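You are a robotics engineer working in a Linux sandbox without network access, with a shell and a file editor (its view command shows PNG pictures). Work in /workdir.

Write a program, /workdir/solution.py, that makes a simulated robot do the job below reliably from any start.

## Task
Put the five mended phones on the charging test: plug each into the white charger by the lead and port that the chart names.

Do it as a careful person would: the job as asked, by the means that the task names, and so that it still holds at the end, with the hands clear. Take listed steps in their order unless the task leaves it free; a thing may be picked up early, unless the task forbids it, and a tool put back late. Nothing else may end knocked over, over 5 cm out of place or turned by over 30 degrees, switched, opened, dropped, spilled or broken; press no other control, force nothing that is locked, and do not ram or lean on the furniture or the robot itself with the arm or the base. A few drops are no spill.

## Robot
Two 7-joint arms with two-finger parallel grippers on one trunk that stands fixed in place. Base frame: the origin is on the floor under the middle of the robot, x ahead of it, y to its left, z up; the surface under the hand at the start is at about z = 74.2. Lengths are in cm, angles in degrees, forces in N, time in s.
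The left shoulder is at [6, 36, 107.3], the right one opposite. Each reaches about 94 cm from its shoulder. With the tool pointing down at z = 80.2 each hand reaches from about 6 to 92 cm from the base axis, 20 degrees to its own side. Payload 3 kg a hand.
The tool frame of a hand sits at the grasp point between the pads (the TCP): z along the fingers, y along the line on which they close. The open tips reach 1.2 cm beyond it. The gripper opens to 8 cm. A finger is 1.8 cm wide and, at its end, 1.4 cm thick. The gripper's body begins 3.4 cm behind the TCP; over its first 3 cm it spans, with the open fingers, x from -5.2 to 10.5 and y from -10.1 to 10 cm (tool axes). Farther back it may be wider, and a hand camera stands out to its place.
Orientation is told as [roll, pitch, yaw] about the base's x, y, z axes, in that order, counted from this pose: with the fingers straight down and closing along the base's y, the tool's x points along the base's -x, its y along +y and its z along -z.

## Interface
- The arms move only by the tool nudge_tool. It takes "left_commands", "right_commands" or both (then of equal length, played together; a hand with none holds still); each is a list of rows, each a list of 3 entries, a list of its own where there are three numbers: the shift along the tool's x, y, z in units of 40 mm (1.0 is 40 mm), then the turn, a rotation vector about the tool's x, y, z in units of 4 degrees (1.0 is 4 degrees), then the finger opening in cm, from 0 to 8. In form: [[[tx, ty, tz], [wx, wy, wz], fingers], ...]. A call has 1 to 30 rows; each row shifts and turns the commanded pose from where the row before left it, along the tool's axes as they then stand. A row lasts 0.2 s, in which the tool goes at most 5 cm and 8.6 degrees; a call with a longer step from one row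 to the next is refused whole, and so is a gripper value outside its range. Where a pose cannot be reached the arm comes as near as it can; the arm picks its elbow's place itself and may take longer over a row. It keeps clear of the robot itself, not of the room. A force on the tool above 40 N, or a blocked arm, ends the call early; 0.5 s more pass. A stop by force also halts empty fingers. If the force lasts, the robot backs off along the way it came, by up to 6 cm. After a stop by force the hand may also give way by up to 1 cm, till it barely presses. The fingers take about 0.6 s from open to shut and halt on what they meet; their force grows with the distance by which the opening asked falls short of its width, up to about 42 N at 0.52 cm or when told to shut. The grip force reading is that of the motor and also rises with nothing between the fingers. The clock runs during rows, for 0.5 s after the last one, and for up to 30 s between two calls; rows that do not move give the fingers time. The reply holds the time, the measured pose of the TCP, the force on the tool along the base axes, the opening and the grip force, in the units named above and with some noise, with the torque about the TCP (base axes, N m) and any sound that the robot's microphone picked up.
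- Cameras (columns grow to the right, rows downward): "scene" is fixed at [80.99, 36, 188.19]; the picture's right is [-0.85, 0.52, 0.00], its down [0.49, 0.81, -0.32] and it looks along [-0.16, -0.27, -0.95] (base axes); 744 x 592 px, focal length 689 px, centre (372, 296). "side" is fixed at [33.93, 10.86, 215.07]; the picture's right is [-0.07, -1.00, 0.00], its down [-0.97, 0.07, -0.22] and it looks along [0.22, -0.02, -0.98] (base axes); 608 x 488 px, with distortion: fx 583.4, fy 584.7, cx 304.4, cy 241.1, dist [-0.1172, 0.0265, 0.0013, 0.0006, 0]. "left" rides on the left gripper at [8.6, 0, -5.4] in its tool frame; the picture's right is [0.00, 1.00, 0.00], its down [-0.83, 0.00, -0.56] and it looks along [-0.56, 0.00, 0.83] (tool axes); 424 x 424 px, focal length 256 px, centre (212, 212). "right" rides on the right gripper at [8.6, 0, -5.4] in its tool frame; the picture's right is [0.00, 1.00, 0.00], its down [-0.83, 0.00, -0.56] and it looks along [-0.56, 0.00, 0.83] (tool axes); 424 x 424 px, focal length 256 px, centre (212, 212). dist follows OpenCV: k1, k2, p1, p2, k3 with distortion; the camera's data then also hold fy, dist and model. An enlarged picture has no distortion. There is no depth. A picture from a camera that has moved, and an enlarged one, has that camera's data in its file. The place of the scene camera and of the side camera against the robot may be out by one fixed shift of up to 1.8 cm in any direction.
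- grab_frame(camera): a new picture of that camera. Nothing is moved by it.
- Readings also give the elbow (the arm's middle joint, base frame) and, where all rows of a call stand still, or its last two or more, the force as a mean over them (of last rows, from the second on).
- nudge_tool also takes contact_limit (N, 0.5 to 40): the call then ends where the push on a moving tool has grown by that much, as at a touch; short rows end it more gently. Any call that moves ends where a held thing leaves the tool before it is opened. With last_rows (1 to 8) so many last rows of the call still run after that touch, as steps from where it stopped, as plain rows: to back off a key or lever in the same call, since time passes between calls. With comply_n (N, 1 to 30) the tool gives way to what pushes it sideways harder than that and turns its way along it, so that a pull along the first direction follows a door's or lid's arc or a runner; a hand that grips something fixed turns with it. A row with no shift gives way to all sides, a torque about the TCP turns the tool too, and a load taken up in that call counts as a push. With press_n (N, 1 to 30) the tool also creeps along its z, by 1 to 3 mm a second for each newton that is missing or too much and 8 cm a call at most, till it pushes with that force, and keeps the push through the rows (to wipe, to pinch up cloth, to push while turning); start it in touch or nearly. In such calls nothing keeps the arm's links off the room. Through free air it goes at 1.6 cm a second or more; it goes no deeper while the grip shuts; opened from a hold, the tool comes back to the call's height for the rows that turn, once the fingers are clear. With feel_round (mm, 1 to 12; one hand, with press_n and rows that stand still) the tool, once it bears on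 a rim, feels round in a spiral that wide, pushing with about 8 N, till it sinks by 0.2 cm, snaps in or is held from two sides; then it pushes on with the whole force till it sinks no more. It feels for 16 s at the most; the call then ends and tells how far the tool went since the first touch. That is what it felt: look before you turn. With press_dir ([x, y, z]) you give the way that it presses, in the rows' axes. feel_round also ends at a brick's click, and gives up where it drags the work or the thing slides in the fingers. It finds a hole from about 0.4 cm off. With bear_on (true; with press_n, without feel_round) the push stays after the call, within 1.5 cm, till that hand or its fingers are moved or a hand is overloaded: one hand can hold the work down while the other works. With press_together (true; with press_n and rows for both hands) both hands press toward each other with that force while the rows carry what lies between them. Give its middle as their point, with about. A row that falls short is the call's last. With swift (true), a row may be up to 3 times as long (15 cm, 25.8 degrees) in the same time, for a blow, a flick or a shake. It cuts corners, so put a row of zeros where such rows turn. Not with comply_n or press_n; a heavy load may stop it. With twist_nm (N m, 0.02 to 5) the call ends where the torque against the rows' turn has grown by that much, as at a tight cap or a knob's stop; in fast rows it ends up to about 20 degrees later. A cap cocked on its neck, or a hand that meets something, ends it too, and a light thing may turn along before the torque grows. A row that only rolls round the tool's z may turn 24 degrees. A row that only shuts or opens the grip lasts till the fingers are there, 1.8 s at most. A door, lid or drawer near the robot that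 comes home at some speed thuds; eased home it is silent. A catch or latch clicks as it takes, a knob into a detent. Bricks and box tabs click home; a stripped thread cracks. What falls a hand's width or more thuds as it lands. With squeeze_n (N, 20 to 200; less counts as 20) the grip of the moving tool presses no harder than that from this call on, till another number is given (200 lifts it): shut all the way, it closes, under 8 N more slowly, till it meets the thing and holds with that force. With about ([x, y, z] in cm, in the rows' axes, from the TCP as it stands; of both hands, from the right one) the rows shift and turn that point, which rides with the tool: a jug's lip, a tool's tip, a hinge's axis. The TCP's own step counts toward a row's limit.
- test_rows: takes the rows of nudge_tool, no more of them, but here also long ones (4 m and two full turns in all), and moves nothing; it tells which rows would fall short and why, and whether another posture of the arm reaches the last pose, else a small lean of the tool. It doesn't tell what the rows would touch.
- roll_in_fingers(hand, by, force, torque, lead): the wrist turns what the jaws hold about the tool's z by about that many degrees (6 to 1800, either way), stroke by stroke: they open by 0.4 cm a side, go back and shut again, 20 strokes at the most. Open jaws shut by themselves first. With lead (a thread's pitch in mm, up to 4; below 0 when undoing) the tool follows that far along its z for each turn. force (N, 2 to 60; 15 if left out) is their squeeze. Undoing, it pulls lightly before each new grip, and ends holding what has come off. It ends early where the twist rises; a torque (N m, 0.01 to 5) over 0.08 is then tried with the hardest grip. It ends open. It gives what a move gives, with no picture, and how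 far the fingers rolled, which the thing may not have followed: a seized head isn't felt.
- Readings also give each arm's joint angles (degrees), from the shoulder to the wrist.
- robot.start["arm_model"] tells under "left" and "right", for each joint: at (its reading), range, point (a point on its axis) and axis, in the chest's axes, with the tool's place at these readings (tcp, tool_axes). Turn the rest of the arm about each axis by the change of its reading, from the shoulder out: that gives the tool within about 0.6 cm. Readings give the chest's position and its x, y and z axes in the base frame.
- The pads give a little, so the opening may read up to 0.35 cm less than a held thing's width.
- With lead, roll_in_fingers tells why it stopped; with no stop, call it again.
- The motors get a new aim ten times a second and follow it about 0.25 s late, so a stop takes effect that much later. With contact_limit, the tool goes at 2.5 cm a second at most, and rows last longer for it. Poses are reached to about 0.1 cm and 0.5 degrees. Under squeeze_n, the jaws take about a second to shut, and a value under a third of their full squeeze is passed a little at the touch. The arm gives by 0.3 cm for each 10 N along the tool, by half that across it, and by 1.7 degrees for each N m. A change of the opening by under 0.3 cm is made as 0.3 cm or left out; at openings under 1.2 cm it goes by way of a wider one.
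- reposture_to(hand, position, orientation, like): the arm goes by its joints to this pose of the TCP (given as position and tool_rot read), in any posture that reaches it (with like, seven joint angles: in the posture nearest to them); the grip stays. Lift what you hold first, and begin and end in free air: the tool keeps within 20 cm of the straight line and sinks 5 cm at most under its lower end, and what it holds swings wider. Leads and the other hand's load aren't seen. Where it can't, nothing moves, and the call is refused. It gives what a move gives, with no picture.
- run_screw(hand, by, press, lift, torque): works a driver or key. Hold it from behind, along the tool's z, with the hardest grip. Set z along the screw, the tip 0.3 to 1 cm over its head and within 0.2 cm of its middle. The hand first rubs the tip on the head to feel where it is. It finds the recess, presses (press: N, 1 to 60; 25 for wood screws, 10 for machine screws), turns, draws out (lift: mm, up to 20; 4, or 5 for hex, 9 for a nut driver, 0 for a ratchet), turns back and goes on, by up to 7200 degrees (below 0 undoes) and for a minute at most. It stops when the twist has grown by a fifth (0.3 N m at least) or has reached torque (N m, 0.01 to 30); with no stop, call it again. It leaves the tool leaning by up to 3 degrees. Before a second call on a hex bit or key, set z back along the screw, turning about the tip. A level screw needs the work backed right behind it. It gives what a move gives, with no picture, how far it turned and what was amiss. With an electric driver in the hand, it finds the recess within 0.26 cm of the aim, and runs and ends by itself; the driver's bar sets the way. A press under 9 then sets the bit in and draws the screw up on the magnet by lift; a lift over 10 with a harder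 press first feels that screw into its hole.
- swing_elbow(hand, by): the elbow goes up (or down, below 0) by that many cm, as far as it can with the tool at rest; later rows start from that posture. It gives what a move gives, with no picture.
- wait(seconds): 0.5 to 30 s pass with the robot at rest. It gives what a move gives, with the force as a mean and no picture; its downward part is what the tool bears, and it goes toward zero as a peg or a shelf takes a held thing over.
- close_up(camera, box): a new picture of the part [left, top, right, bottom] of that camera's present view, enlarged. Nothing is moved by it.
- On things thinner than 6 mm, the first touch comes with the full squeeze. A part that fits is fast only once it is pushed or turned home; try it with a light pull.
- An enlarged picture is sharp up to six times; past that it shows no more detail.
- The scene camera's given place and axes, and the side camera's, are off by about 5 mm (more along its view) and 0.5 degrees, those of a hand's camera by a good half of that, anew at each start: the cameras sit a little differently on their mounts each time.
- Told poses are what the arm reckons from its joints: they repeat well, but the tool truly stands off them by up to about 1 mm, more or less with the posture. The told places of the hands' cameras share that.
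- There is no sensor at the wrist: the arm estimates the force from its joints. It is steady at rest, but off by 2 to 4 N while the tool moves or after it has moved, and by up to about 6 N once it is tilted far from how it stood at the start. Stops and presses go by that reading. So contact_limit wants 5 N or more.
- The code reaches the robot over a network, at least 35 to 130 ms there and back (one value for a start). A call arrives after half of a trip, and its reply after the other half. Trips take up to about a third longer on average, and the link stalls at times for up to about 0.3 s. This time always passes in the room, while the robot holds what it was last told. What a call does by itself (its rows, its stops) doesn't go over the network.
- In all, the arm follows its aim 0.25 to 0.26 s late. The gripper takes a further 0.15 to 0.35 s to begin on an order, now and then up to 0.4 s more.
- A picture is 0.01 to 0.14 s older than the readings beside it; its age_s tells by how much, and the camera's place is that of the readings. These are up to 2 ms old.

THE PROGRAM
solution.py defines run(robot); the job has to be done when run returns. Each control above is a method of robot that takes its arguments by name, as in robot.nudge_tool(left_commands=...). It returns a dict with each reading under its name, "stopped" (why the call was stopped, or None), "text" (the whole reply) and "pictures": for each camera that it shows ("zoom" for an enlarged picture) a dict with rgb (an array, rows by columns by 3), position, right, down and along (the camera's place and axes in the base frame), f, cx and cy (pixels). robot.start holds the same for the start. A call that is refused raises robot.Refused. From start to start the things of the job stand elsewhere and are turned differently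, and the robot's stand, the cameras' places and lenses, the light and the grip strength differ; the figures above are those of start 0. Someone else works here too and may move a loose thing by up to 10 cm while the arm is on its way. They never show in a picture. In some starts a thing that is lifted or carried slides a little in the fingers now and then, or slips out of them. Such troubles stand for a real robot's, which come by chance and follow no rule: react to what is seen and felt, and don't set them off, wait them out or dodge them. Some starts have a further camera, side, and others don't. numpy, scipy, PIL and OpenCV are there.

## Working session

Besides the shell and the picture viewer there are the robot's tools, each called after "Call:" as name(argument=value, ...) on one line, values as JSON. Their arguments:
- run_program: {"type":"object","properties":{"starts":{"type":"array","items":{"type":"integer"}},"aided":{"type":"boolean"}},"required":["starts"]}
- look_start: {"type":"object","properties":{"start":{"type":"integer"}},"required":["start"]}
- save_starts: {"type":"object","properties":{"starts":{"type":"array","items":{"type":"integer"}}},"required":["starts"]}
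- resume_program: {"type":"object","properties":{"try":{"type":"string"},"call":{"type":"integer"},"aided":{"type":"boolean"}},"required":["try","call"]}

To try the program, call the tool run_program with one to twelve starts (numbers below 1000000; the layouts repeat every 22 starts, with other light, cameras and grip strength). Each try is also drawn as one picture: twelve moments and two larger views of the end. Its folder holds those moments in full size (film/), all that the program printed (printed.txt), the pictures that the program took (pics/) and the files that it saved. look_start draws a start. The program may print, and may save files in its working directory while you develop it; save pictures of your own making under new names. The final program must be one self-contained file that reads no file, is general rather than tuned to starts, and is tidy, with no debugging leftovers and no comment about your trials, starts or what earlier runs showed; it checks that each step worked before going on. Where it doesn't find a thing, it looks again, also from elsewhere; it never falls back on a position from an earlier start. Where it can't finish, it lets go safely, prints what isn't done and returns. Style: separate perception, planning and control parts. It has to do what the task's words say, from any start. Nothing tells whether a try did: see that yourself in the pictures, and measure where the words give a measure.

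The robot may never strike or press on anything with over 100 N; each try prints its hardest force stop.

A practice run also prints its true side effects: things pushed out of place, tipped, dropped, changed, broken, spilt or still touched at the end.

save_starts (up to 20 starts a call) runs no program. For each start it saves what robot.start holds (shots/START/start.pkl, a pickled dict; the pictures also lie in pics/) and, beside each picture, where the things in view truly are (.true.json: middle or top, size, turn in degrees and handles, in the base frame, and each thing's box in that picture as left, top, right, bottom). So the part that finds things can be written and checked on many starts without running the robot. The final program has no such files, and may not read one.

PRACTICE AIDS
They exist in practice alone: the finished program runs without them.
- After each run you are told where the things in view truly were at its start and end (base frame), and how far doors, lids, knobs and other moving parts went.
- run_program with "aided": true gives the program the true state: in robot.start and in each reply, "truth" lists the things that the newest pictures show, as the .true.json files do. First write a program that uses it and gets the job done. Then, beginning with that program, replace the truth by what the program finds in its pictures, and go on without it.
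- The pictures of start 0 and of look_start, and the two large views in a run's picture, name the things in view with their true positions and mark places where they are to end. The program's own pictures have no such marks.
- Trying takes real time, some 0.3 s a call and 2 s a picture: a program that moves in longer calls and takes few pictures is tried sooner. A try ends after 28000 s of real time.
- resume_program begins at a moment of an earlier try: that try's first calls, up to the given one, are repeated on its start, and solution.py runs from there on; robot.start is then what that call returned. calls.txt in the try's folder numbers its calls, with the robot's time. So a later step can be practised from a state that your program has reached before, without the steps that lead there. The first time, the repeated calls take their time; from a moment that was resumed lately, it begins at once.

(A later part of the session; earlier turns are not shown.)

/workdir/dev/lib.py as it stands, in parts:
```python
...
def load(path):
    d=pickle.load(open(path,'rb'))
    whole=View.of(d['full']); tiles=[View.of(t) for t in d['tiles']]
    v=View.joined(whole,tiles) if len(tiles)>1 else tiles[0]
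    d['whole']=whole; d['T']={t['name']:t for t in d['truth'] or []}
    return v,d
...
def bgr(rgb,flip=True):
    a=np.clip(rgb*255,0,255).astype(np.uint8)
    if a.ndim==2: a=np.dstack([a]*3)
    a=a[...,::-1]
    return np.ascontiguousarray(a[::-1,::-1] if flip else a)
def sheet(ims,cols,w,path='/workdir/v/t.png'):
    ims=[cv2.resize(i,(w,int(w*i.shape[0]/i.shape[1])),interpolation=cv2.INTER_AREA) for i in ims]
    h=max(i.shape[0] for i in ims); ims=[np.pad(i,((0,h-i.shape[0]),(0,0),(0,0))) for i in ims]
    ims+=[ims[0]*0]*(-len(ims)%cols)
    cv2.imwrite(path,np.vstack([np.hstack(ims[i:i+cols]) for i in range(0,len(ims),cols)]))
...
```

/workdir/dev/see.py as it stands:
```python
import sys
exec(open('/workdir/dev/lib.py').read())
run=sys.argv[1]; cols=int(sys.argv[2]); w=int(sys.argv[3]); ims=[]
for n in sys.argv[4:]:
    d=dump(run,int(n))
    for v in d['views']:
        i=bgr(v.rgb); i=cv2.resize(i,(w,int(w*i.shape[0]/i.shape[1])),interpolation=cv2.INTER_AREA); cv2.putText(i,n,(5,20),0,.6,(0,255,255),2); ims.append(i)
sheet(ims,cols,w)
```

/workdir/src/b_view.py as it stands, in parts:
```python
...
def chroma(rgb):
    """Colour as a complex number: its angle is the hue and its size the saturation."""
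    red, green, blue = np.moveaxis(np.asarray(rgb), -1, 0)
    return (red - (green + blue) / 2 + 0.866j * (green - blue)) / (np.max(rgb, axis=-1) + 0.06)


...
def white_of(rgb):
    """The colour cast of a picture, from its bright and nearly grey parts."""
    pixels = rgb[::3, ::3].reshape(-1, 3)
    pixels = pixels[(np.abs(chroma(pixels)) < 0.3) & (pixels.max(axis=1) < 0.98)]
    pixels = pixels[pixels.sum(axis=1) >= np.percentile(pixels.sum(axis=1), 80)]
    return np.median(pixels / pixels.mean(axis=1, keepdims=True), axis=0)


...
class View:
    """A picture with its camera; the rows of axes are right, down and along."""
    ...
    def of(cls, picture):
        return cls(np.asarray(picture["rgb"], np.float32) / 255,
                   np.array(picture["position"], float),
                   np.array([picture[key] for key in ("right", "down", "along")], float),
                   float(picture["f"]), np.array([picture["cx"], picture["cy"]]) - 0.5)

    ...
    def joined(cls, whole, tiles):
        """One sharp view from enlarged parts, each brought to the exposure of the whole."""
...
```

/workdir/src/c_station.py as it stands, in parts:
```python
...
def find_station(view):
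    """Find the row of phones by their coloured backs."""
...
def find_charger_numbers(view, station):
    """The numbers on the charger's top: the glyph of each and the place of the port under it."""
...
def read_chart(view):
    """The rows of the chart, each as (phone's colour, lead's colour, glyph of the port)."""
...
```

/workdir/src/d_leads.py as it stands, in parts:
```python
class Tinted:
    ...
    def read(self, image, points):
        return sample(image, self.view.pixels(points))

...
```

View /workdir/v/t.png

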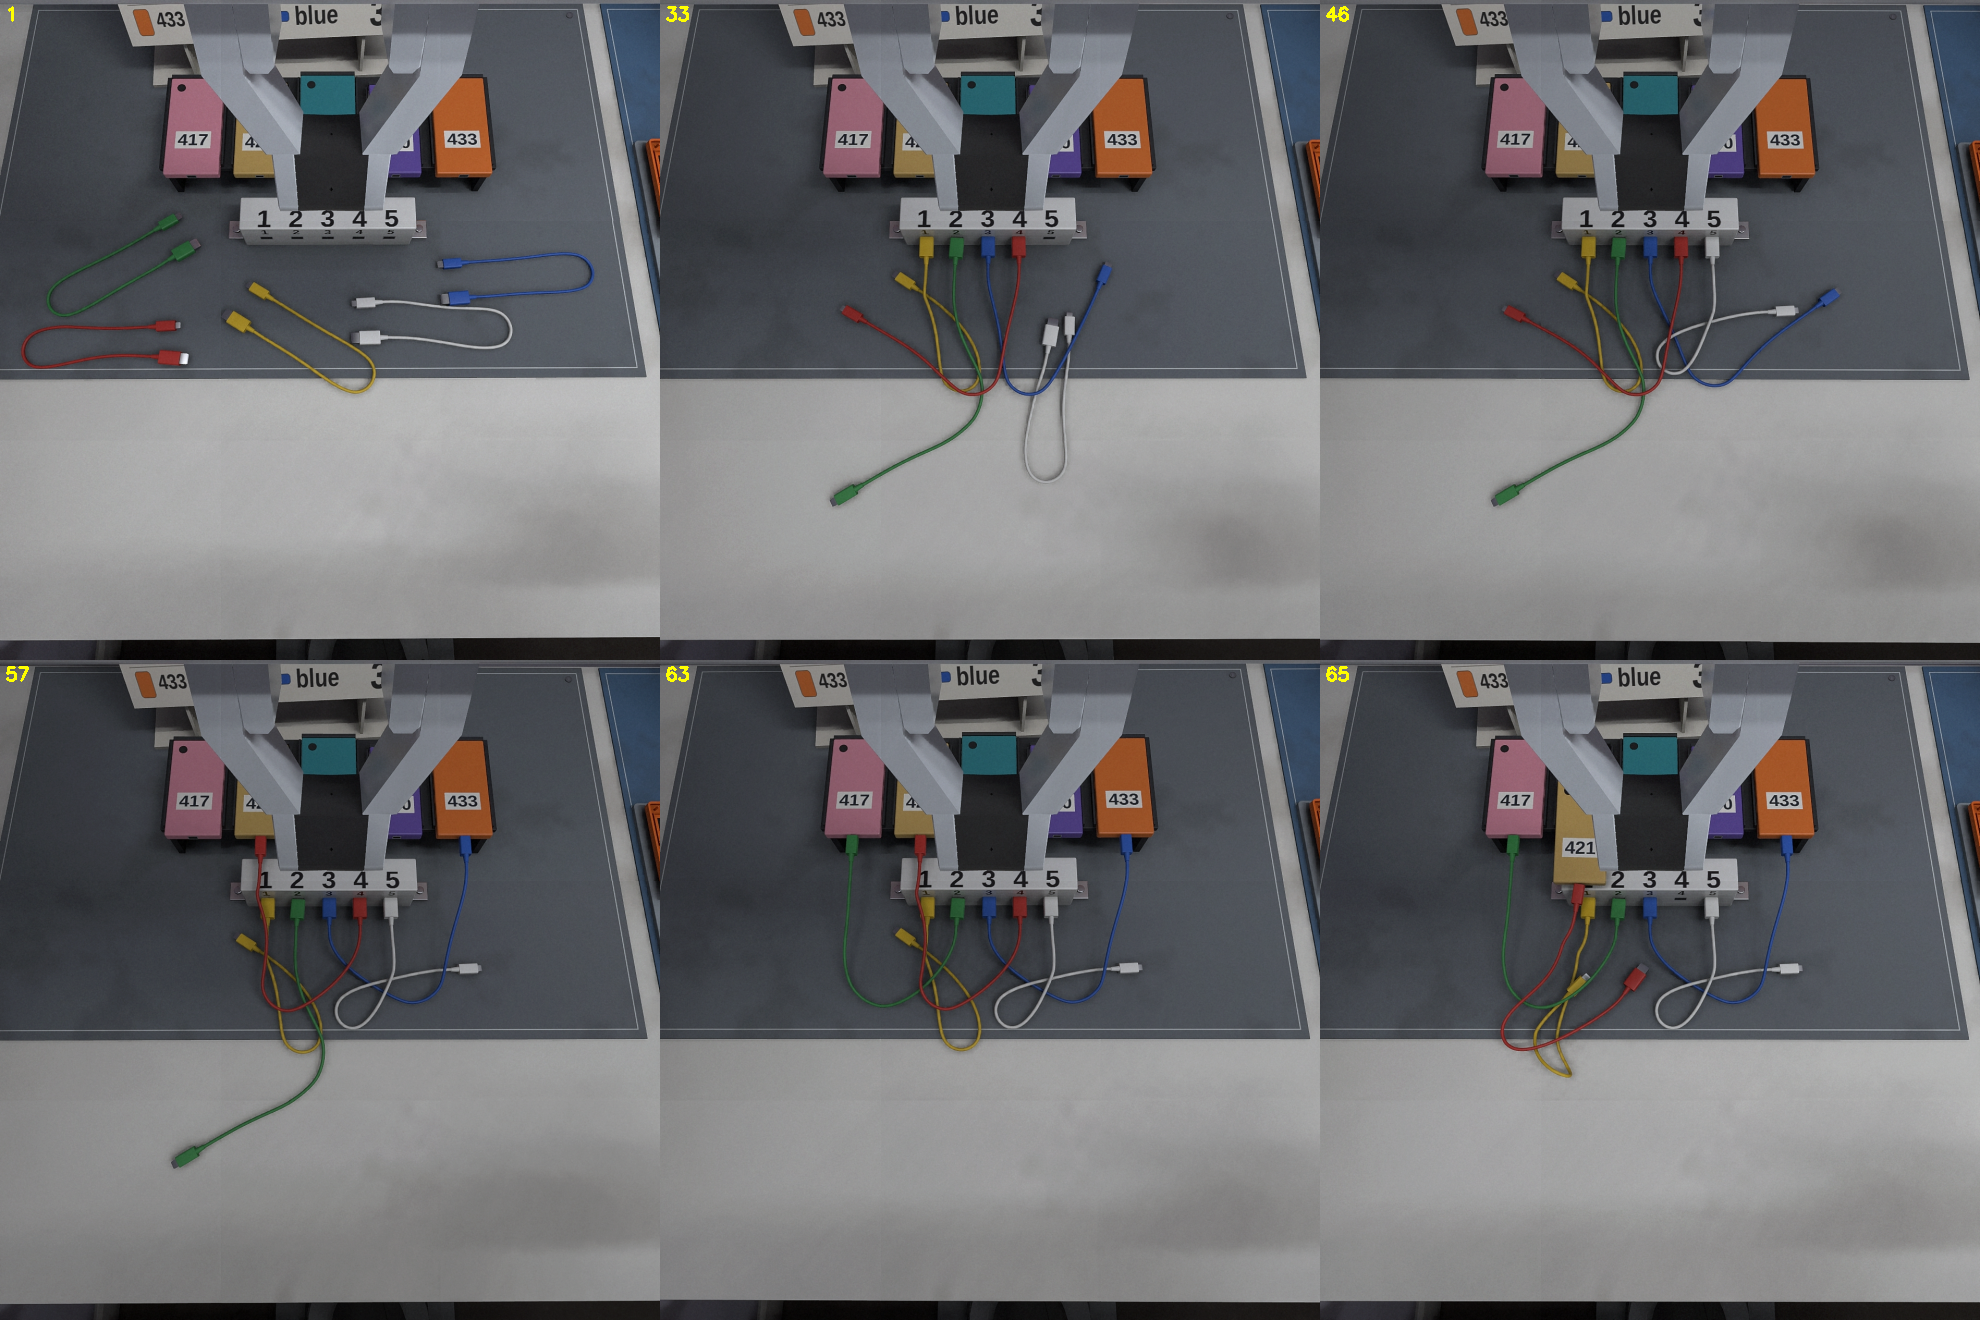

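```bash
cd /workdir; python dev/see.py 018_start27 4 480 4 6 14 40 49 56 62 12 42 41 45 28; ls runs/018_start0/pics | tail -30 | tr '\n' ' '; grep -v "stopped in row .* the force on the tool changed\|  touch\|  grip" runs/018_start34/log.txt | cut -c1-280 | sed -e "s/, 'stopped in row 5 (.*//" | head -45 | grep -v "port\|held\|aim"
```

```text
032_left.json 032_left.png 033_zoom.json 033_zoom.png 034_zoom.json 034_zoom.png 035_zoom.json 035_zoom.png 036_zoom.json 036_zoom.png 038_left.json 038_left.png 039_zoom.json 039_zoom.png 040_zoom.json 040_zoom.png 042_zoom.json 042_zoom.png 043_zoom.json 043_zoom.png 045_left.json 045_left.png 046_zoom.json 046_zoom.png 047_zoom.json 047_zoom.png 048_zoom.json 048_zoom.png 049_zoom.json 049_zoom.png [27 17s] ORDERS [71.23, -1.16] 0.06 [0.0, -0.01, 0.0, 0.05, -0.0] [('green', 0, [5.6, 3.8]), ('red', 1, [5.6, -3.4]), ('yellow', 2, [5.6, 7.5]), ('white', 3, [5.6, -7.1]), ('blue', 4, [5.6, 0.2])] cam [[-0.01, -0.15, -0.16], [-0.09, 0.18, 0.3]]
[38 20s] SCENE d001 gL(3,20,-84|0.91) gS(-1,21,-80|0.90) rL(29,3,-86|0.99) rS(25,3,-87|0.98) yL(13,14,74|0.99) yS(9,13,76|0.98) wL(17,-21,115|1.00) wS(13,-20,115|1.00) bL(7,-18,97|0.94) bS(2,-17,96|0.93) cpu5.8
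[38 20s] STEP white large right cost 1.26 cord 0.0 at [17.24, -21.48] pitch/yaw -15.0 115 goal None
[55 54s]    . r {'press_n': 22.0, 'feel_round': 4} [63.93, -8.14, 77.58] [-0.5, -11.5, 0.0] F [-2.1, 0.2, 0.9] 1.51 ['the right tool went since the first touch: [0.75, -0.01, 0.1]', 'heard: snap'
[56 60s]    . r {'press_n': 27.0} [63.96, -8.13, 77.6] [-0.6, -10.7, 0.1] F [-26.4, -3.0, 7.0] 1.51 []
[58 66s] TROUBLE the hand fell short of a pose
[71 71s] SCENE d005 gL(4,20,-84|0.92) gS(-1,21,-80|0.91) rL(30,4,-87|0.99) rS(25,4,-87|0.99) yL(14,14,74|0.99) yS(9,13,76|0.98) wS(10,-13,-10|1.00) bL(7,-17,101|0.92) bS(3,-17,96|0.94) cpu5.0
[71 71s] STEP red large right cost 1.49 cord 0.0 at [29.81, 3.56] pitch/yaw -15.0 -87 goal None
[86 100s]    . r {'press_n': 22.0, 'feel_round': 4} [63.77, -4.52, 77.59] [-0.6, -13.9, 0.4] F [1.1, 0.9, 0.8] 1.51 ['the right tool went since the first touch: [0.73, 0.05, 0.09]', 'heard: snap'
[87 105s]    . r {'press_n': 27.0} [63.83, -4.52, 77.51] [-0.9, -13.0, 0.5] F [-26.1, -4.7, 7.9] 1.51 []
[89 110s] TROUBLE the hand fell short of a pose
[102 116s] SCENE d009 gL(4,20,-84|0.92) gS(-1,21,-80|0.91) rS(24,-5,-143|0.98) yL(14,14,74|0.99) yS(9,13,76|0.98) wS(10,-14,-13|1.00) bL(7,-17,101|0.93) bS(3,-17,97|0.94) cpu5.1
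[102 116s] STEP blue large right cost 13.44 cord 3.0 at [6.52, -22.37] pitch/yaw -15.0 97 goal ([23.2, -19.0], 0)
[125 153s] SCENE d011 gL(4,20,-83|0.92) gS(-1,21,-79|0.90) rS(24,-5,-142|0.98) yL(14,14,75|0.99) yS(9,13,76|0.98) wS(10,-14,-12|1.00) bL(18,-19,-5|0.97) bS(13,-20,27|0.93) cpu5.2
[125 153s] STEP green large left cost 13.62 cord 2.0 at [4.21, 24.19] pitch/yaw 0.0 -86 goal ([22.2, 22.0], 0)
[136 182s]    . l {'contact_limit': 7} [49.02, 20.8, 75.48] [0.0, 0.0, 0.2] F [0.5, 0.4, 0.7] 0.24 ['stops so far: 1, the hardest at 40 N', 'stopped in row 10 (left hand): the force on the tool passed its limit at 40 N (the readings are from after the stop); the commanded pose is
[137 184s]    . l {} [49.0, 20.81, 75.47] [0.0, 0.0, 0.2] F [0.5, 0.3, 0.6] 1.43 ['stops so far: 1, the hardest at 40 N']
[138 186s]    . l {} [49.02, 20.82, 78.39] [-0.1, 0.0, 0.2] F [-0.3, 0.0, -1.0] 1.43 ['stops so far: 1, the hardest at 40 N']
[139 188s]    . l {} [51.58, -1.28, 111.26] [0.0, 21.8, 0.1] F [-0.3, 0.6, -1.1] 0.0 ['stops so far: 1, the hardest at 40 N']
[149 191s] SCENE d013 gL(17,21,-17|0.99) gS(10,24,-28|0.95) rS(23,-5,-142|0.98) yL(13,14,75|0.99) yS(9,13,75|0.97) wS(9,-14,-13|1.00) bL(17,-19,-5|0.96) bS(13,-20,27|0.91) cpu5.0
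[149 191s] STEP green large left cost 0.85 cord 0.0 at [17.02, 20.56] pitch/yaw -15.0 -17 goal None
[150 191s]    . l {} [55.68, 18.98, 85.64] [0.0, 0.1, -16.9] F [0.5, 0.9, 0.5] 2.4 ['stops so far: 1, the hardest at 40 N']
[152 199s]    . l {} [53.63, 19.65, 78.69] [0.1, -15.0, -17.5] F [-0.1, 0.6, 1.7] 2.4 ['stops so far: 1, the hardest at 40 N']
[153 201s]    . l {'contact_limit': 10} [53.56, 19.68, 76.55] [0.0, -15.0, -16.9] F [0.2, -0.1, 0.1] 2.4 ['stops so far: 1, the hardest at 40 N']
[155 206s]    . l {} [53.63, 19.65, 75.76] [0.0, -15.0, -16.9] F [0.5, 0.6, 0.4] 2.4 ['stops so far: 1, the hardest at 40 N']
[156 207s]    . l {} [53.64, 19.65, 75.76] [0.0, -15.0, -16.9] F [0.3, 0.6, 0.8] 1.51 ['stops so far: 1, the hardest at 40 N']
[157 208s]    . l {} [53.61, 19.69, 79.64] [0.0, -15.0, -16.9] F [0.3, 0.8, 1.5] 1.51 ['stops so far: 1, the hardest at 40 N']
[158 210s]    . l {} [58.74, -3.82, 80.36] [0.2, -15.1, -0.1] F [0.8, 0.9, 1.0] 1.51 ['stops so far: 1, the hardest at 40 N']
[160 214s]    . l {} [58.52, 2.67, 77.37] [-0.2, -14.7, 0.4] F [1.4, 0.0, -0.5] 1.51 ['stops so far: 1, the hardest at 40 N']
[163 216s]    . l {} [62.38, 2.77, 77.6] [0.0, -14.6, -0.1] F [-0.3, 0.5, 0.4] 1.51 ['stops so far: 1, the hardest at 40 N']
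[164 219s]    . l {'press_n': 22.0, 'feel_round': 4} [64.02, 2.68, 77.67] [0.0, -11.4, 1.2] F [-0.3, 1.6, -1.2] 1.51 ['the left tool went since the first touch: [0.73, -0.05, 0.09]', 'heard: snap', 'stops so far: 1, the hardest at 40 N'
[165 231s]    . l {'press_n': 27.0} [64.1, 2.64, 77.56] [0.4, -10.5, 1.1] F [-27.0, 7.3, 7.0] 1.51 ['stops so far: 1, the hardest at 40 N']
[166 233s]    . l {} [64.08, 2.65, 77.56] [0.4, -10.5, 1.0] F [1.1, 0.7, -0.3] 2.19 ['stops so far: 1, the hardest at 40 N']
[167 235s]    . l {} [64.99, 2.7, 80.64] [-0.5, -11.4, 1.4] F [0.3, 0.9, 1.0] 2.19 ['stops so far: 1, the hardest at 40 N']
```

View /workdir/v/t.png

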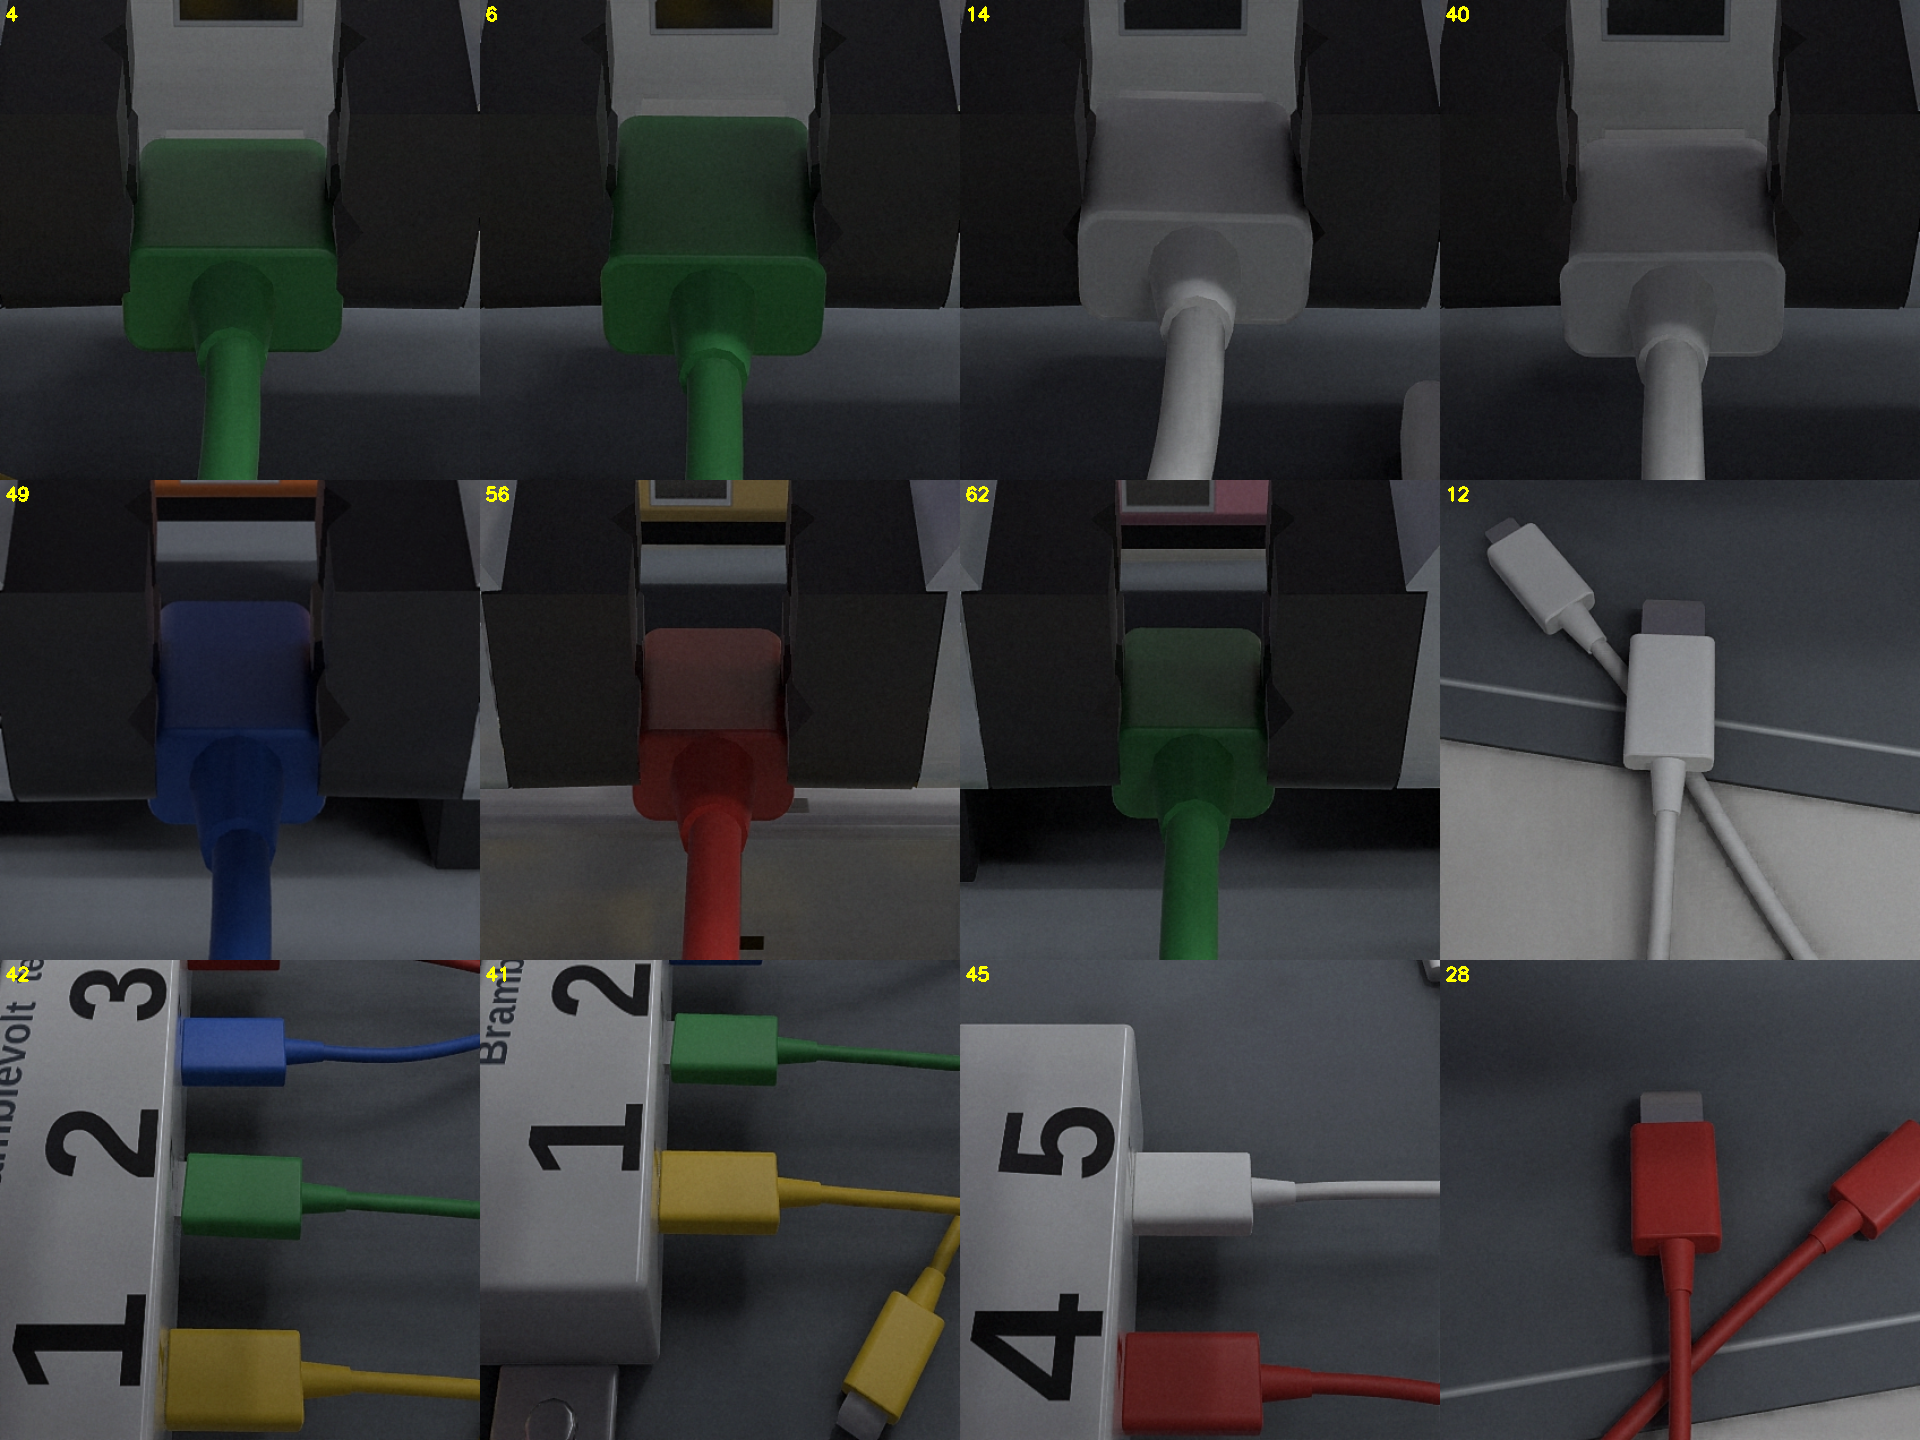

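View /workdir/runs/018_start25/film.png

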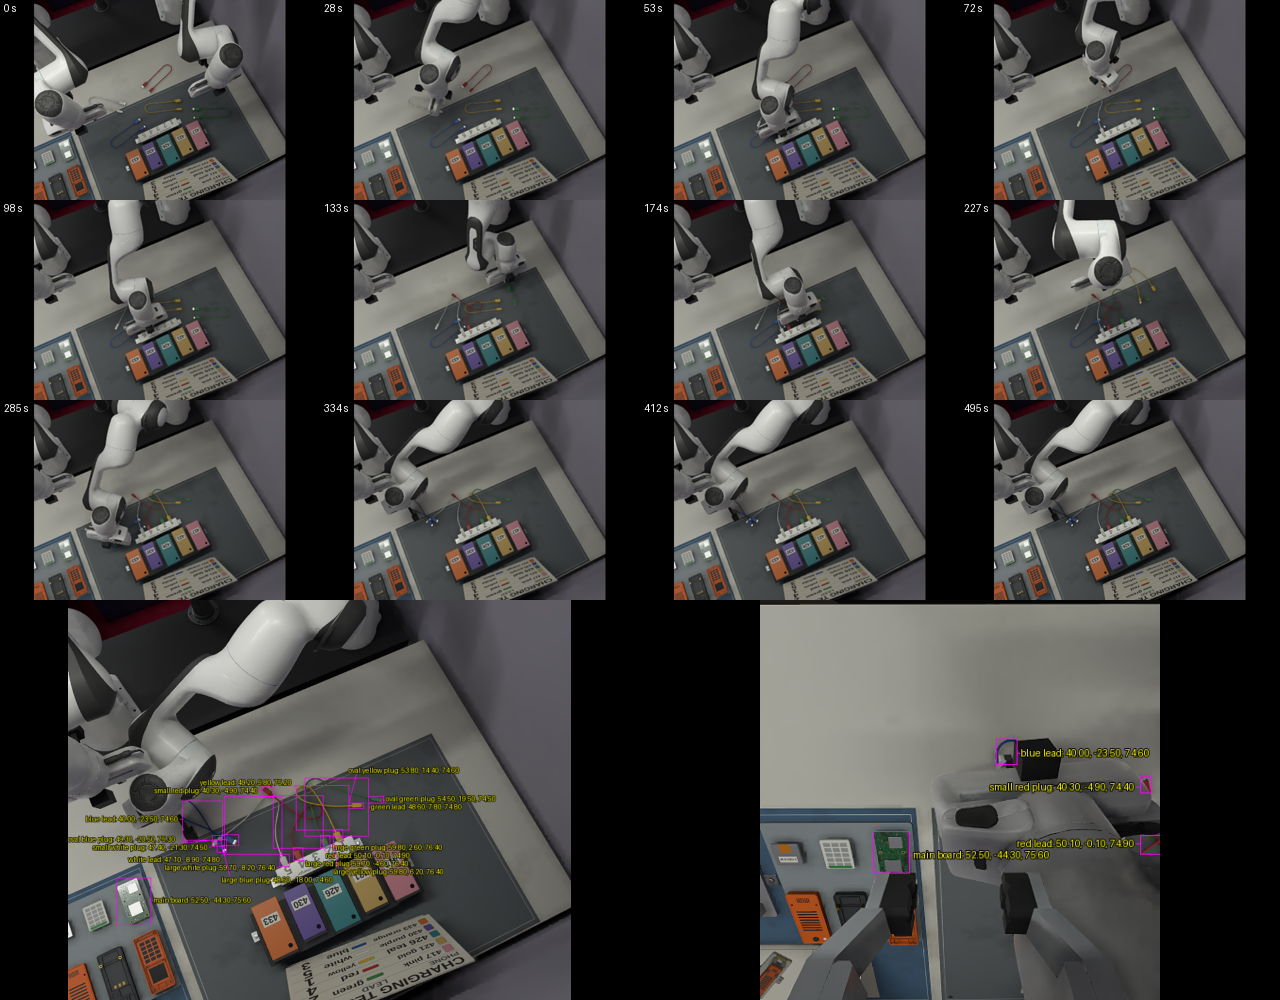

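```bash
cd /workdir; cat > dev/track.py <<'EOF'
import sys,glob,pickle
run=sys.argv[1]; last={}
for f in sorted(glob.glob(f'/workdir/runs/{run}/d*.pkl'))[:int(sys.argv[3]) if len(sys.argv)>3 else 999]:
    d=pickle.load(open(f,'rb'))
    for n,t in d['truth'].items():
        if sys.argv[2] in n and 'plug' in n:
            c=(tuple(t['centre']),t['yaw'],t['tilt'])
            if last.get(n)!=c and t['centre'][2]>76.2: print(f.split('/')[-1],t['_call'],n,c)
            last[n]=c
EOF
python dev/track.py 018_start27 large 64; grep -n "^\[1[23][0-9] " runs/018_start34/log.txt | cut -c1-420; sed -n 128,137p runs/018_start34/calls.txt; grep -n "TROUBLE\|reach\|STEP" runs/018_start34/log.txt | head -20 | cut -c1-260
```

```text
d005_port.pkl 58 large green plug ((69.3, 12.6, 76.4), -90.0, 95)
d007_scene.pkl 77 large green plug ((74.8, 12.6, 76.4), -90.0, 91)
d013_port.pkl 138 large white plug ((69.1, 1.7, 76.6), -89.0, 91)
d019_port.pkl 196 large blue plug ((69.4, 9.0, 76.3), -90.0, 90)
d021_scene.pkl 215 large blue plug ((74.8, 9.0, 76.4), -90.0, 91)
d023_scene.pkl 238 large green plug ((74.6, 12.8, 76.5), -101.0, 87)
d025_port.pkl 250 large green plug ((74.6, 12.8, 76.5), -100.0, 88)
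d027_scene.pkl 271 large green plug ((74.6, 12.6, 76.4), -94.0, 88)
d027_scene.pkl 271 large yellow plug ((74.7, 16.2, 76.4), -90.0, 92)
d031_port.pkl 302 large red plug ((69.4, 5.4, 76.3), -90.0, 87)
d033_scene.pkl 321 large red plug ((74.8, 5.4, 76.4), -90.0, 90)
d035_scene.pkl 344 large blue plug ((74.8, 9.0, 76.4), -90.0, 90)
d039_port.pkl 379 large white plug ((69.4, 1.7, 76.3), 90.0, 91)
d041_gap.pkl 391 large white plug ((74.8, 1.8, 76.4), 90.0, 90)
d053_scene.pkl 480 large green plug ((74.6, 12.6, 76.4), -93.0, 88)
d059_scene.pkl 535 large green plug ((74.6, 12.6, 76.4), -93.0, 89)
32:[125 153s] SCENE d011 gL(4,20,-83|0.92) gS(-1,21,-79|0.90) rS(24,-5,-142|0.98) yL(14,14,75|0.99) yS(9,13,76|0.98) wS(10,-14,-12|1.00) bL(18,-19,-5|0.97) bS(13,-20,27|0.93) cpu5.2
33:[125 153s] STEP green large left cost 13.62 cord 2.0 at [4.21, 24.19] pitch/yaw 0.0 -86 goal ([22.2, 22.0], 0)
34:[128 165s]   aim d012
35:[131 169s]    . l {'contact_limit': 7} [67.39, 23.05, 75.44] [0.3, -0.3, -82.6] F [1.2, 0.4, 1.4] 1.4 ["stopped in row 12 (left hand): the force on the tool changed by as much as was asked; the commanded pose now lies on the row's line, as far along as the tool got"]
36:[131 172s]   touch 0.04
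37:[133 174s]   grip 0.24 25.1
38:[136 182s]    . l {'contact_limit': 7} [49.02, 20.8, 75.48] [0.0, 0.0, 0.2] F [0.5, 0.4, 0.7] 0.24 ['stops so far: 1, the hardest at 40 N', 'stopped in row 10 (left hand): the force on the tool passed its limit at 40 N (the readings are from after the stop); the commanded pose is now the measured one']
39:[136 184s]   touch 0.08
40:[137 184s]    . l {} [49.0, 20.81, 75.47] [0.0, 0.0, 0.2] F [0.5, 0.3, 0.6] 1.43 ['stops so far: 1, the hardest at 40 N']
41:[138 186s]    . l {} [49.02, 20.82, 78.39] [-0.1, 0.0, 0.2] F [-0.3, 0.0, -1.0] 1.43 ['stops so far: 1, the hardest at 40 N']
42:[139 188s]    . l {} [51.58, -1.28, 111.26] [0.0, 21.8, 0.1] F [-0.3, 0.6, -1.1] 0.0 ['stops so far: 1, the hardest at 40 N']
128 165.5 s close_up
129 167.0 s nudge_tool
130 168.6 s nudge_tool
131 171.7 s nudge_tool
132 172.7 s nudge_tool
133 174.4 s nudge_tool
134 179.4 s nudge_tool
135 181.9 s nudge_tool
136 184.4 s nudge_tool
137 186.2 s nudge_tool
3:[38 20s] STEP white large right cost 1.26 cord 0.0 at [17.24, -21.48] pitch/yaw -15.0 115 goal None
12:[58 66s] TROUBLE the hand fell short of a pose
14:[71 71s] STEP red large right cost 1.49 cord 0.0 at [29.81, 3.56] pitch/yaw -15.0 -87 goal None
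23:[89 110s] TROUBLE the hand fell short of a pose
25:[102 116s] STEP blue large right cost 13.44 cord 3.0 at [6.52, -22.37] pitch/yaw -15.0 97 goal ([23.2, -19.0], 0)
33:[125 153s] STEP green large left cost 13.62 cord 2.0 at [4.21, 24.19] pitch/yaw 0.0 -86 goal ([22.2, 22.0], 0)
44:[149 191s] STEP green large left cost 0.85 cord 0.0 at [17.02, 20.56] pitch/yaw -15.0 -17 goal None
64:[167 237s] TROUBLE the hand fell short of a pose
69:[180 242s] STEP blue large left cost 14.71 cord 2.0 at [21.21, -19.07] pitch/yaw 0.0 1 goal ([22.2, -25.0], 0)
86:[194 273s]    . l {} [49.1, -26.19, 82.26] [0.0, 0.0, 0.1] F [0.6, -0.4, 0.6] 0.0 ['left hand out of reach, approached as far as the arm can: row 2 (row 2: the arm would meet the other arm; short by 3.2 cm and 0.0 degrees)', 'stops so far: 1, the hardest at
88:[196 277s]    . l {} [49.07, -26.2, 82.24] [0.1, 0.1, 0.0] F [0.5, -0.3, 0.5] 1.4 ['left hand out of reach, approached as far as the arm can: row 1 (row 1: the arm would meet the other arm; short by 0.8 cm and 0.0 degrees)', 'stops so far: 1, the hardest at
89:[197 278s]    . l {} [49.06, -26.2, 82.24] [0.1, 0.1, 0.0] F [0.4, -0.3, 0.5] 0.0 ['left hand out of reach, approached as far as the arm can: row 1 (row 1: the arm would meet the other arm; short by 3.3 cm and 0.0 degrees)', 'stops so far: 1, the hardest at
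91:[199 280s]    . l {} [49.06, -26.2, 82.24] [0.1, 0.1, 0.0] F [0.6, -0.3, 0.5] 1.4 ['left hand out of reach, approached as far as the arm can: row 1 (row 1: the arm would meet the other arm; short by 0.8 cm and 0.0 degrees)', 'stops so far: 1, the hardest at
92:[200 281s]    . l {} [49.06, -26.2, 82.24] [0.1, 0.1, 0.0] F [0.6, -0.1, 0.5] 0.0 ['left hand out of reach, approached as far as the arm can: row 1 (row 1: the arm would meet the other arm; short by 3.3 cm and 0.0 degrees)', 'stops so far: 1, the hardest at
94:[202 284s]    . l {} [49.07, -26.2, 82.24] [0.1, 0.1, 0.0] F [0.6, -0.2, 0.5] 1.4 ['left hand out of reach, approached as far as the arm can: row 1 (row 1: the arm would meet the other arm; short by 0.8 cm and 0.0 degrees)', 'stops so far: 1, the hardest at
95:[203 285s]    . l {} [49.07, -26.2, 82.24] [0.1, 0.1, 0.0] F [0.5, -0.3, 0.5] 0.0 ['left hand out of reach, approached as far as the arm can: row 1 (row 1: the arm would meet the other arm; short by 3.3 cm and 0.0 degrees)', 'stops so far: 1, the hardest at
97:[205 288s]    . l {} [49.07, -26.2, 82.24] [0.1, 0.1, 0.0] F [0.5, -0.2, 0.5] 1.4 ['left hand out of reach, approached as far as the arm can: row 1 (row 1: the arm would meet the other arm; short by 0.8 cm and 0.0 degrees)', 'stops so far: 1, the hardest at
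98:[206 289s]    . l {} [49.07, -26.2, 82.24] [0.1, 0.1, 0.0] F [0.6, -0.2, 0.5] 0.0 ['left hand out of reach, approached as far as the arm can: row 1 (row 1: the arm would meet the other arm; short by 3.3 cm and 0.0 degrees)', 'stops so far: 1, the hardest at
100:[208 292s]    . l {} [49.07, -26.2, 82.24] [0.1, 0.1, 0.0] F [0.5, -0.3, 0.5] 1.4 ['left hand out of reach, approached as far as the arm can: row 1 (row 1: the arm would meet the other arm; short by 0.8 cm and 0.0 degrees)', 'stops so far: 1, the hardest a
101:[209 293s]    . l {} [49.06, -26.2, 82.24] [0.1, 0.1, 0.0] F [0.6, -0.2, 0.5] 0.0 ['left hand out of reach, approached as far as the arm can: row 1 (row 1: the arm would meet the other arm; short by 3.3 cm and 0.0 degrees)', 'stops so far: 1, the hardest a
```

```bash
cd /workdir; cat > dev/t4.py <<'EOF'
exec(open('/workdir/dev/lib.py').read())
import json
from PIL import Image
def pic(run,name):
    j=json.load(open(f'/workdir/runs/{run}/pics/{name}.json')); j['rgb']=np.array(Image.open(f'/workdir/runs/{run}/pics/{name}.png').convert('RGB')); return View.of(j)
import os
fs=sorted(f[:-4] for f in os.listdir('/workdir/runs/018_start0/pics') if f.endswith('png')); print(fs)
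ims=[bgr(pic('018_start0',f).rgb) for f in fs if 'zoom' not in f and ('left' in f or 'right' in f)]
sheet(ims,5,380)
EOF
python dev/t4.py; cat runs/018_start0/pics/045_left.json
```

```text
['000_left', '000_right', '000_scene', '000_side', '005_right', '006_zoom', '009_left', '010_zoom', '013_left', '014_zoom', '015_zoom', '016_zoom', '017_zoom', '019_left', '020_zoom', '021_zoom', '022_zoom', '023_zoom', '026_left', '027_zoom', '028_zoom', '029_zoom', '030_zoom', '032_left', '033_zoom', '034_zoom', '035_zoom', '036_zoom', '038_left', '039_zoom', '040_zoom', '042_zoom', '043_zoom', '045_left', '046_zoom', '047_zoom', '048_zoom', '049_zoom']
{"position": [45.92, 9.14, 108.24], "right": [0.0015, 1.0, -0.002], "down": [0.4056, 0.0013, 0.914], "along": [0.914, -0.0022, -0.4056], "f": 256.3, "cx": 212.0, "cy": 212.0, "age_s": 0.036}
```

View /workdir/v/t.png

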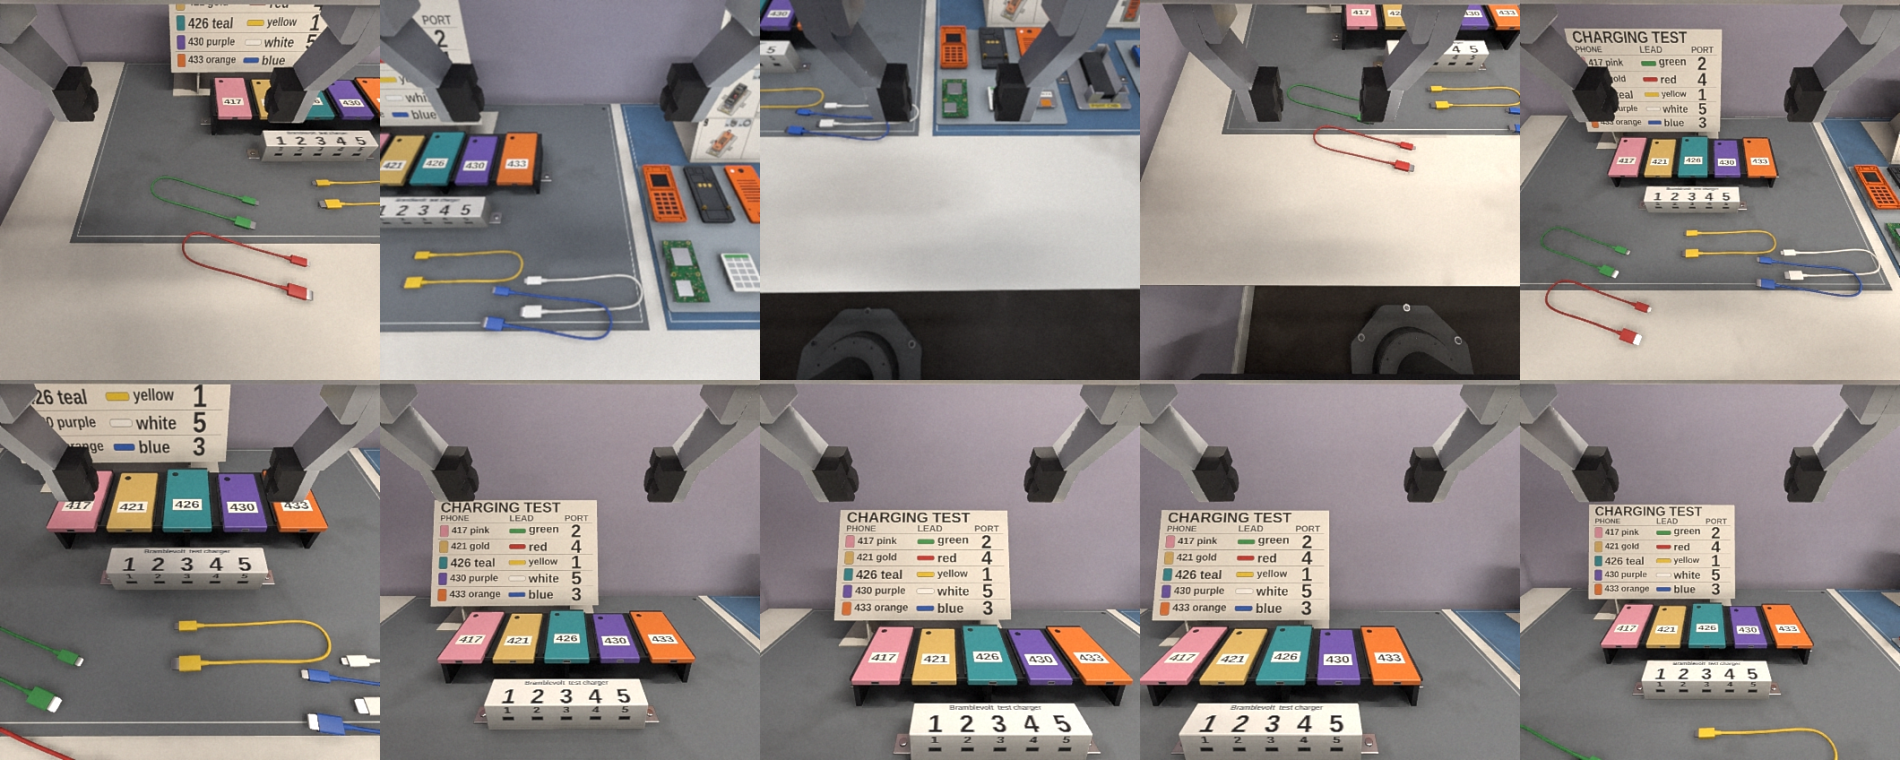

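```bash
cd /workdir; cat > dev/t4.py <<'EOF'
exec(open('/workdir/dev/lib.py').read())
import json,os
from PIL import Image
run='018_start0'
def pic(name):
    j=json.load(open(f'/workdir/runs/{run}/pics/{name}.json')); j['rgb']=np.array(Image.open(f'/workdir/runs/{run}/pics/{name}.png').convert('RGB')); return View.of(j)
fs=sorted(f[:-4] for f in os.listdir(f'/workdir/runs/{run}/pics') if f.endswith('png'))
w=white_of(pic('009_left').rgb); print(w)
def det(n):
    i=fs.index(n); vs=[pic(f) for f in fs[i:i+5]]; vs=[replace(v,rgb=(v.rgb/w).astype(np.float32)) for v in vs]
    return View.joined(vs[0],vs[1:])
st=find_station(det('013_left')); g,s=find_charger_numbers(det('019_left'),st)
np.set_printoptions(precision=2,suppress=True,linewidth=150)
print([np.round(chroma(p.colour),2) for p in st.phones])
ims=[]
for n in ['026_left','032_left','038_left','045_left']:
    v=det(n); ims.append(bgr(v.rgb)[400:1300,100:1300] if 0 else bgr(v.rgb))
    try: rows=read_chart(v)
    except Trouble as e: print(n,e); continue
    print(n,[np.round(chroma(r[0]),2) for r in rows]); print(np.array([[r[2]@x for x in g] for r in rows]))
ims.append(np.hstack([bgr(np.clip(x.reshape(32,24)*8+.5,0,1),False) for x in g]))
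ims.append(np.hstack([bgr(np.clip(r[2].reshape(32,24)*8+.5,0,1),False) for r in rows]))
sheet([ims[0],ims[3],ims[4],ims[5]],2,800)
EOF
python dev/t4.py
```

```text
[1.0646552 1.0046948 0.9302326]
[np.complex64(0.24-0.08j), np.complex64(0.29+0.27j), np.complex64(-0.52-0.07j), np.complex64(-0.12-0.4j), np.complex64(0.55+0.23j)]
026_left [np.complex64(0.24-0.08j), np.complex64(0.29+0.26j), np.complex64(-0.49-0.07j), np.complex64(-0.12-0.39j), np.complex64(0.54+0.22j)]
[[ 0.31  0.98  0.58 -0.2  -0.04]
 [ 0.14 -0.18  0.03  0.98 -0.14]
 [-0.03  0.4   0.07 -0.14 -0.07]
 [ 0.21  0.03  0.41 -0.23  0.98]
 [ 0.67  0.55  0.99 -0.01  0.43]]
032_left [np.complex64(0.24-0.09j), np.complex64(0.29+0.26j), np.complex64(-0.49-0.08j), np.complex64(-0.13-0.39j), np.complex64(0.54+0.22j)]
[[ 0.32  0.99  0.57 -0.19 -0.04]
 [ 0.11 -0.19 -0.01  0.99 -0.15]
 [-0.03  0.41  0.09 -0.16 -0.06]
 [ 0.22  0.03  0.43 -0.22  0.98]
 [ 0.64  0.56  0.99  0.01  0.45]]
038_left [np.complex64(0.24-0.08j), np.complex64(0.29+0.26j), np.complex64(-0.5-0.08j), np.complex64(-0.12-0.39j), np.complex64(0.54+0.22j)]
[[ 0.34  0.99  0.6  -0.21 -0.02]
 [ 0.17 -0.16  0.05  0.98 -0.15]
 [-0.02  0.41  0.09 -0.15 -0.06]
 [ 0.23 -0.    0.39 -0.24  0.96]
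 [ 0.66  0.6   0.98 -0.07  0.42]]
045_left [np.complex64(0.25-0.08j), np.complex64(0.3+0.27j), np.complex64(-0.5-0.07j), np.complex64(-0.13-0.4j), np.complex64(0.54+0.22j)]
[[ 0.29  0.98  0.59 -0.21 -0.  ]
 [ 0.15 -0.19  0.02  0.97 -0.16]
 [-0.02  0.4   0.1  -0.17 -0.05]
 [ 0.18 -0.02  0.37 -0.21  0.96]
 [ 0.66  0.59  0.97 -0.07  0.44]]
```

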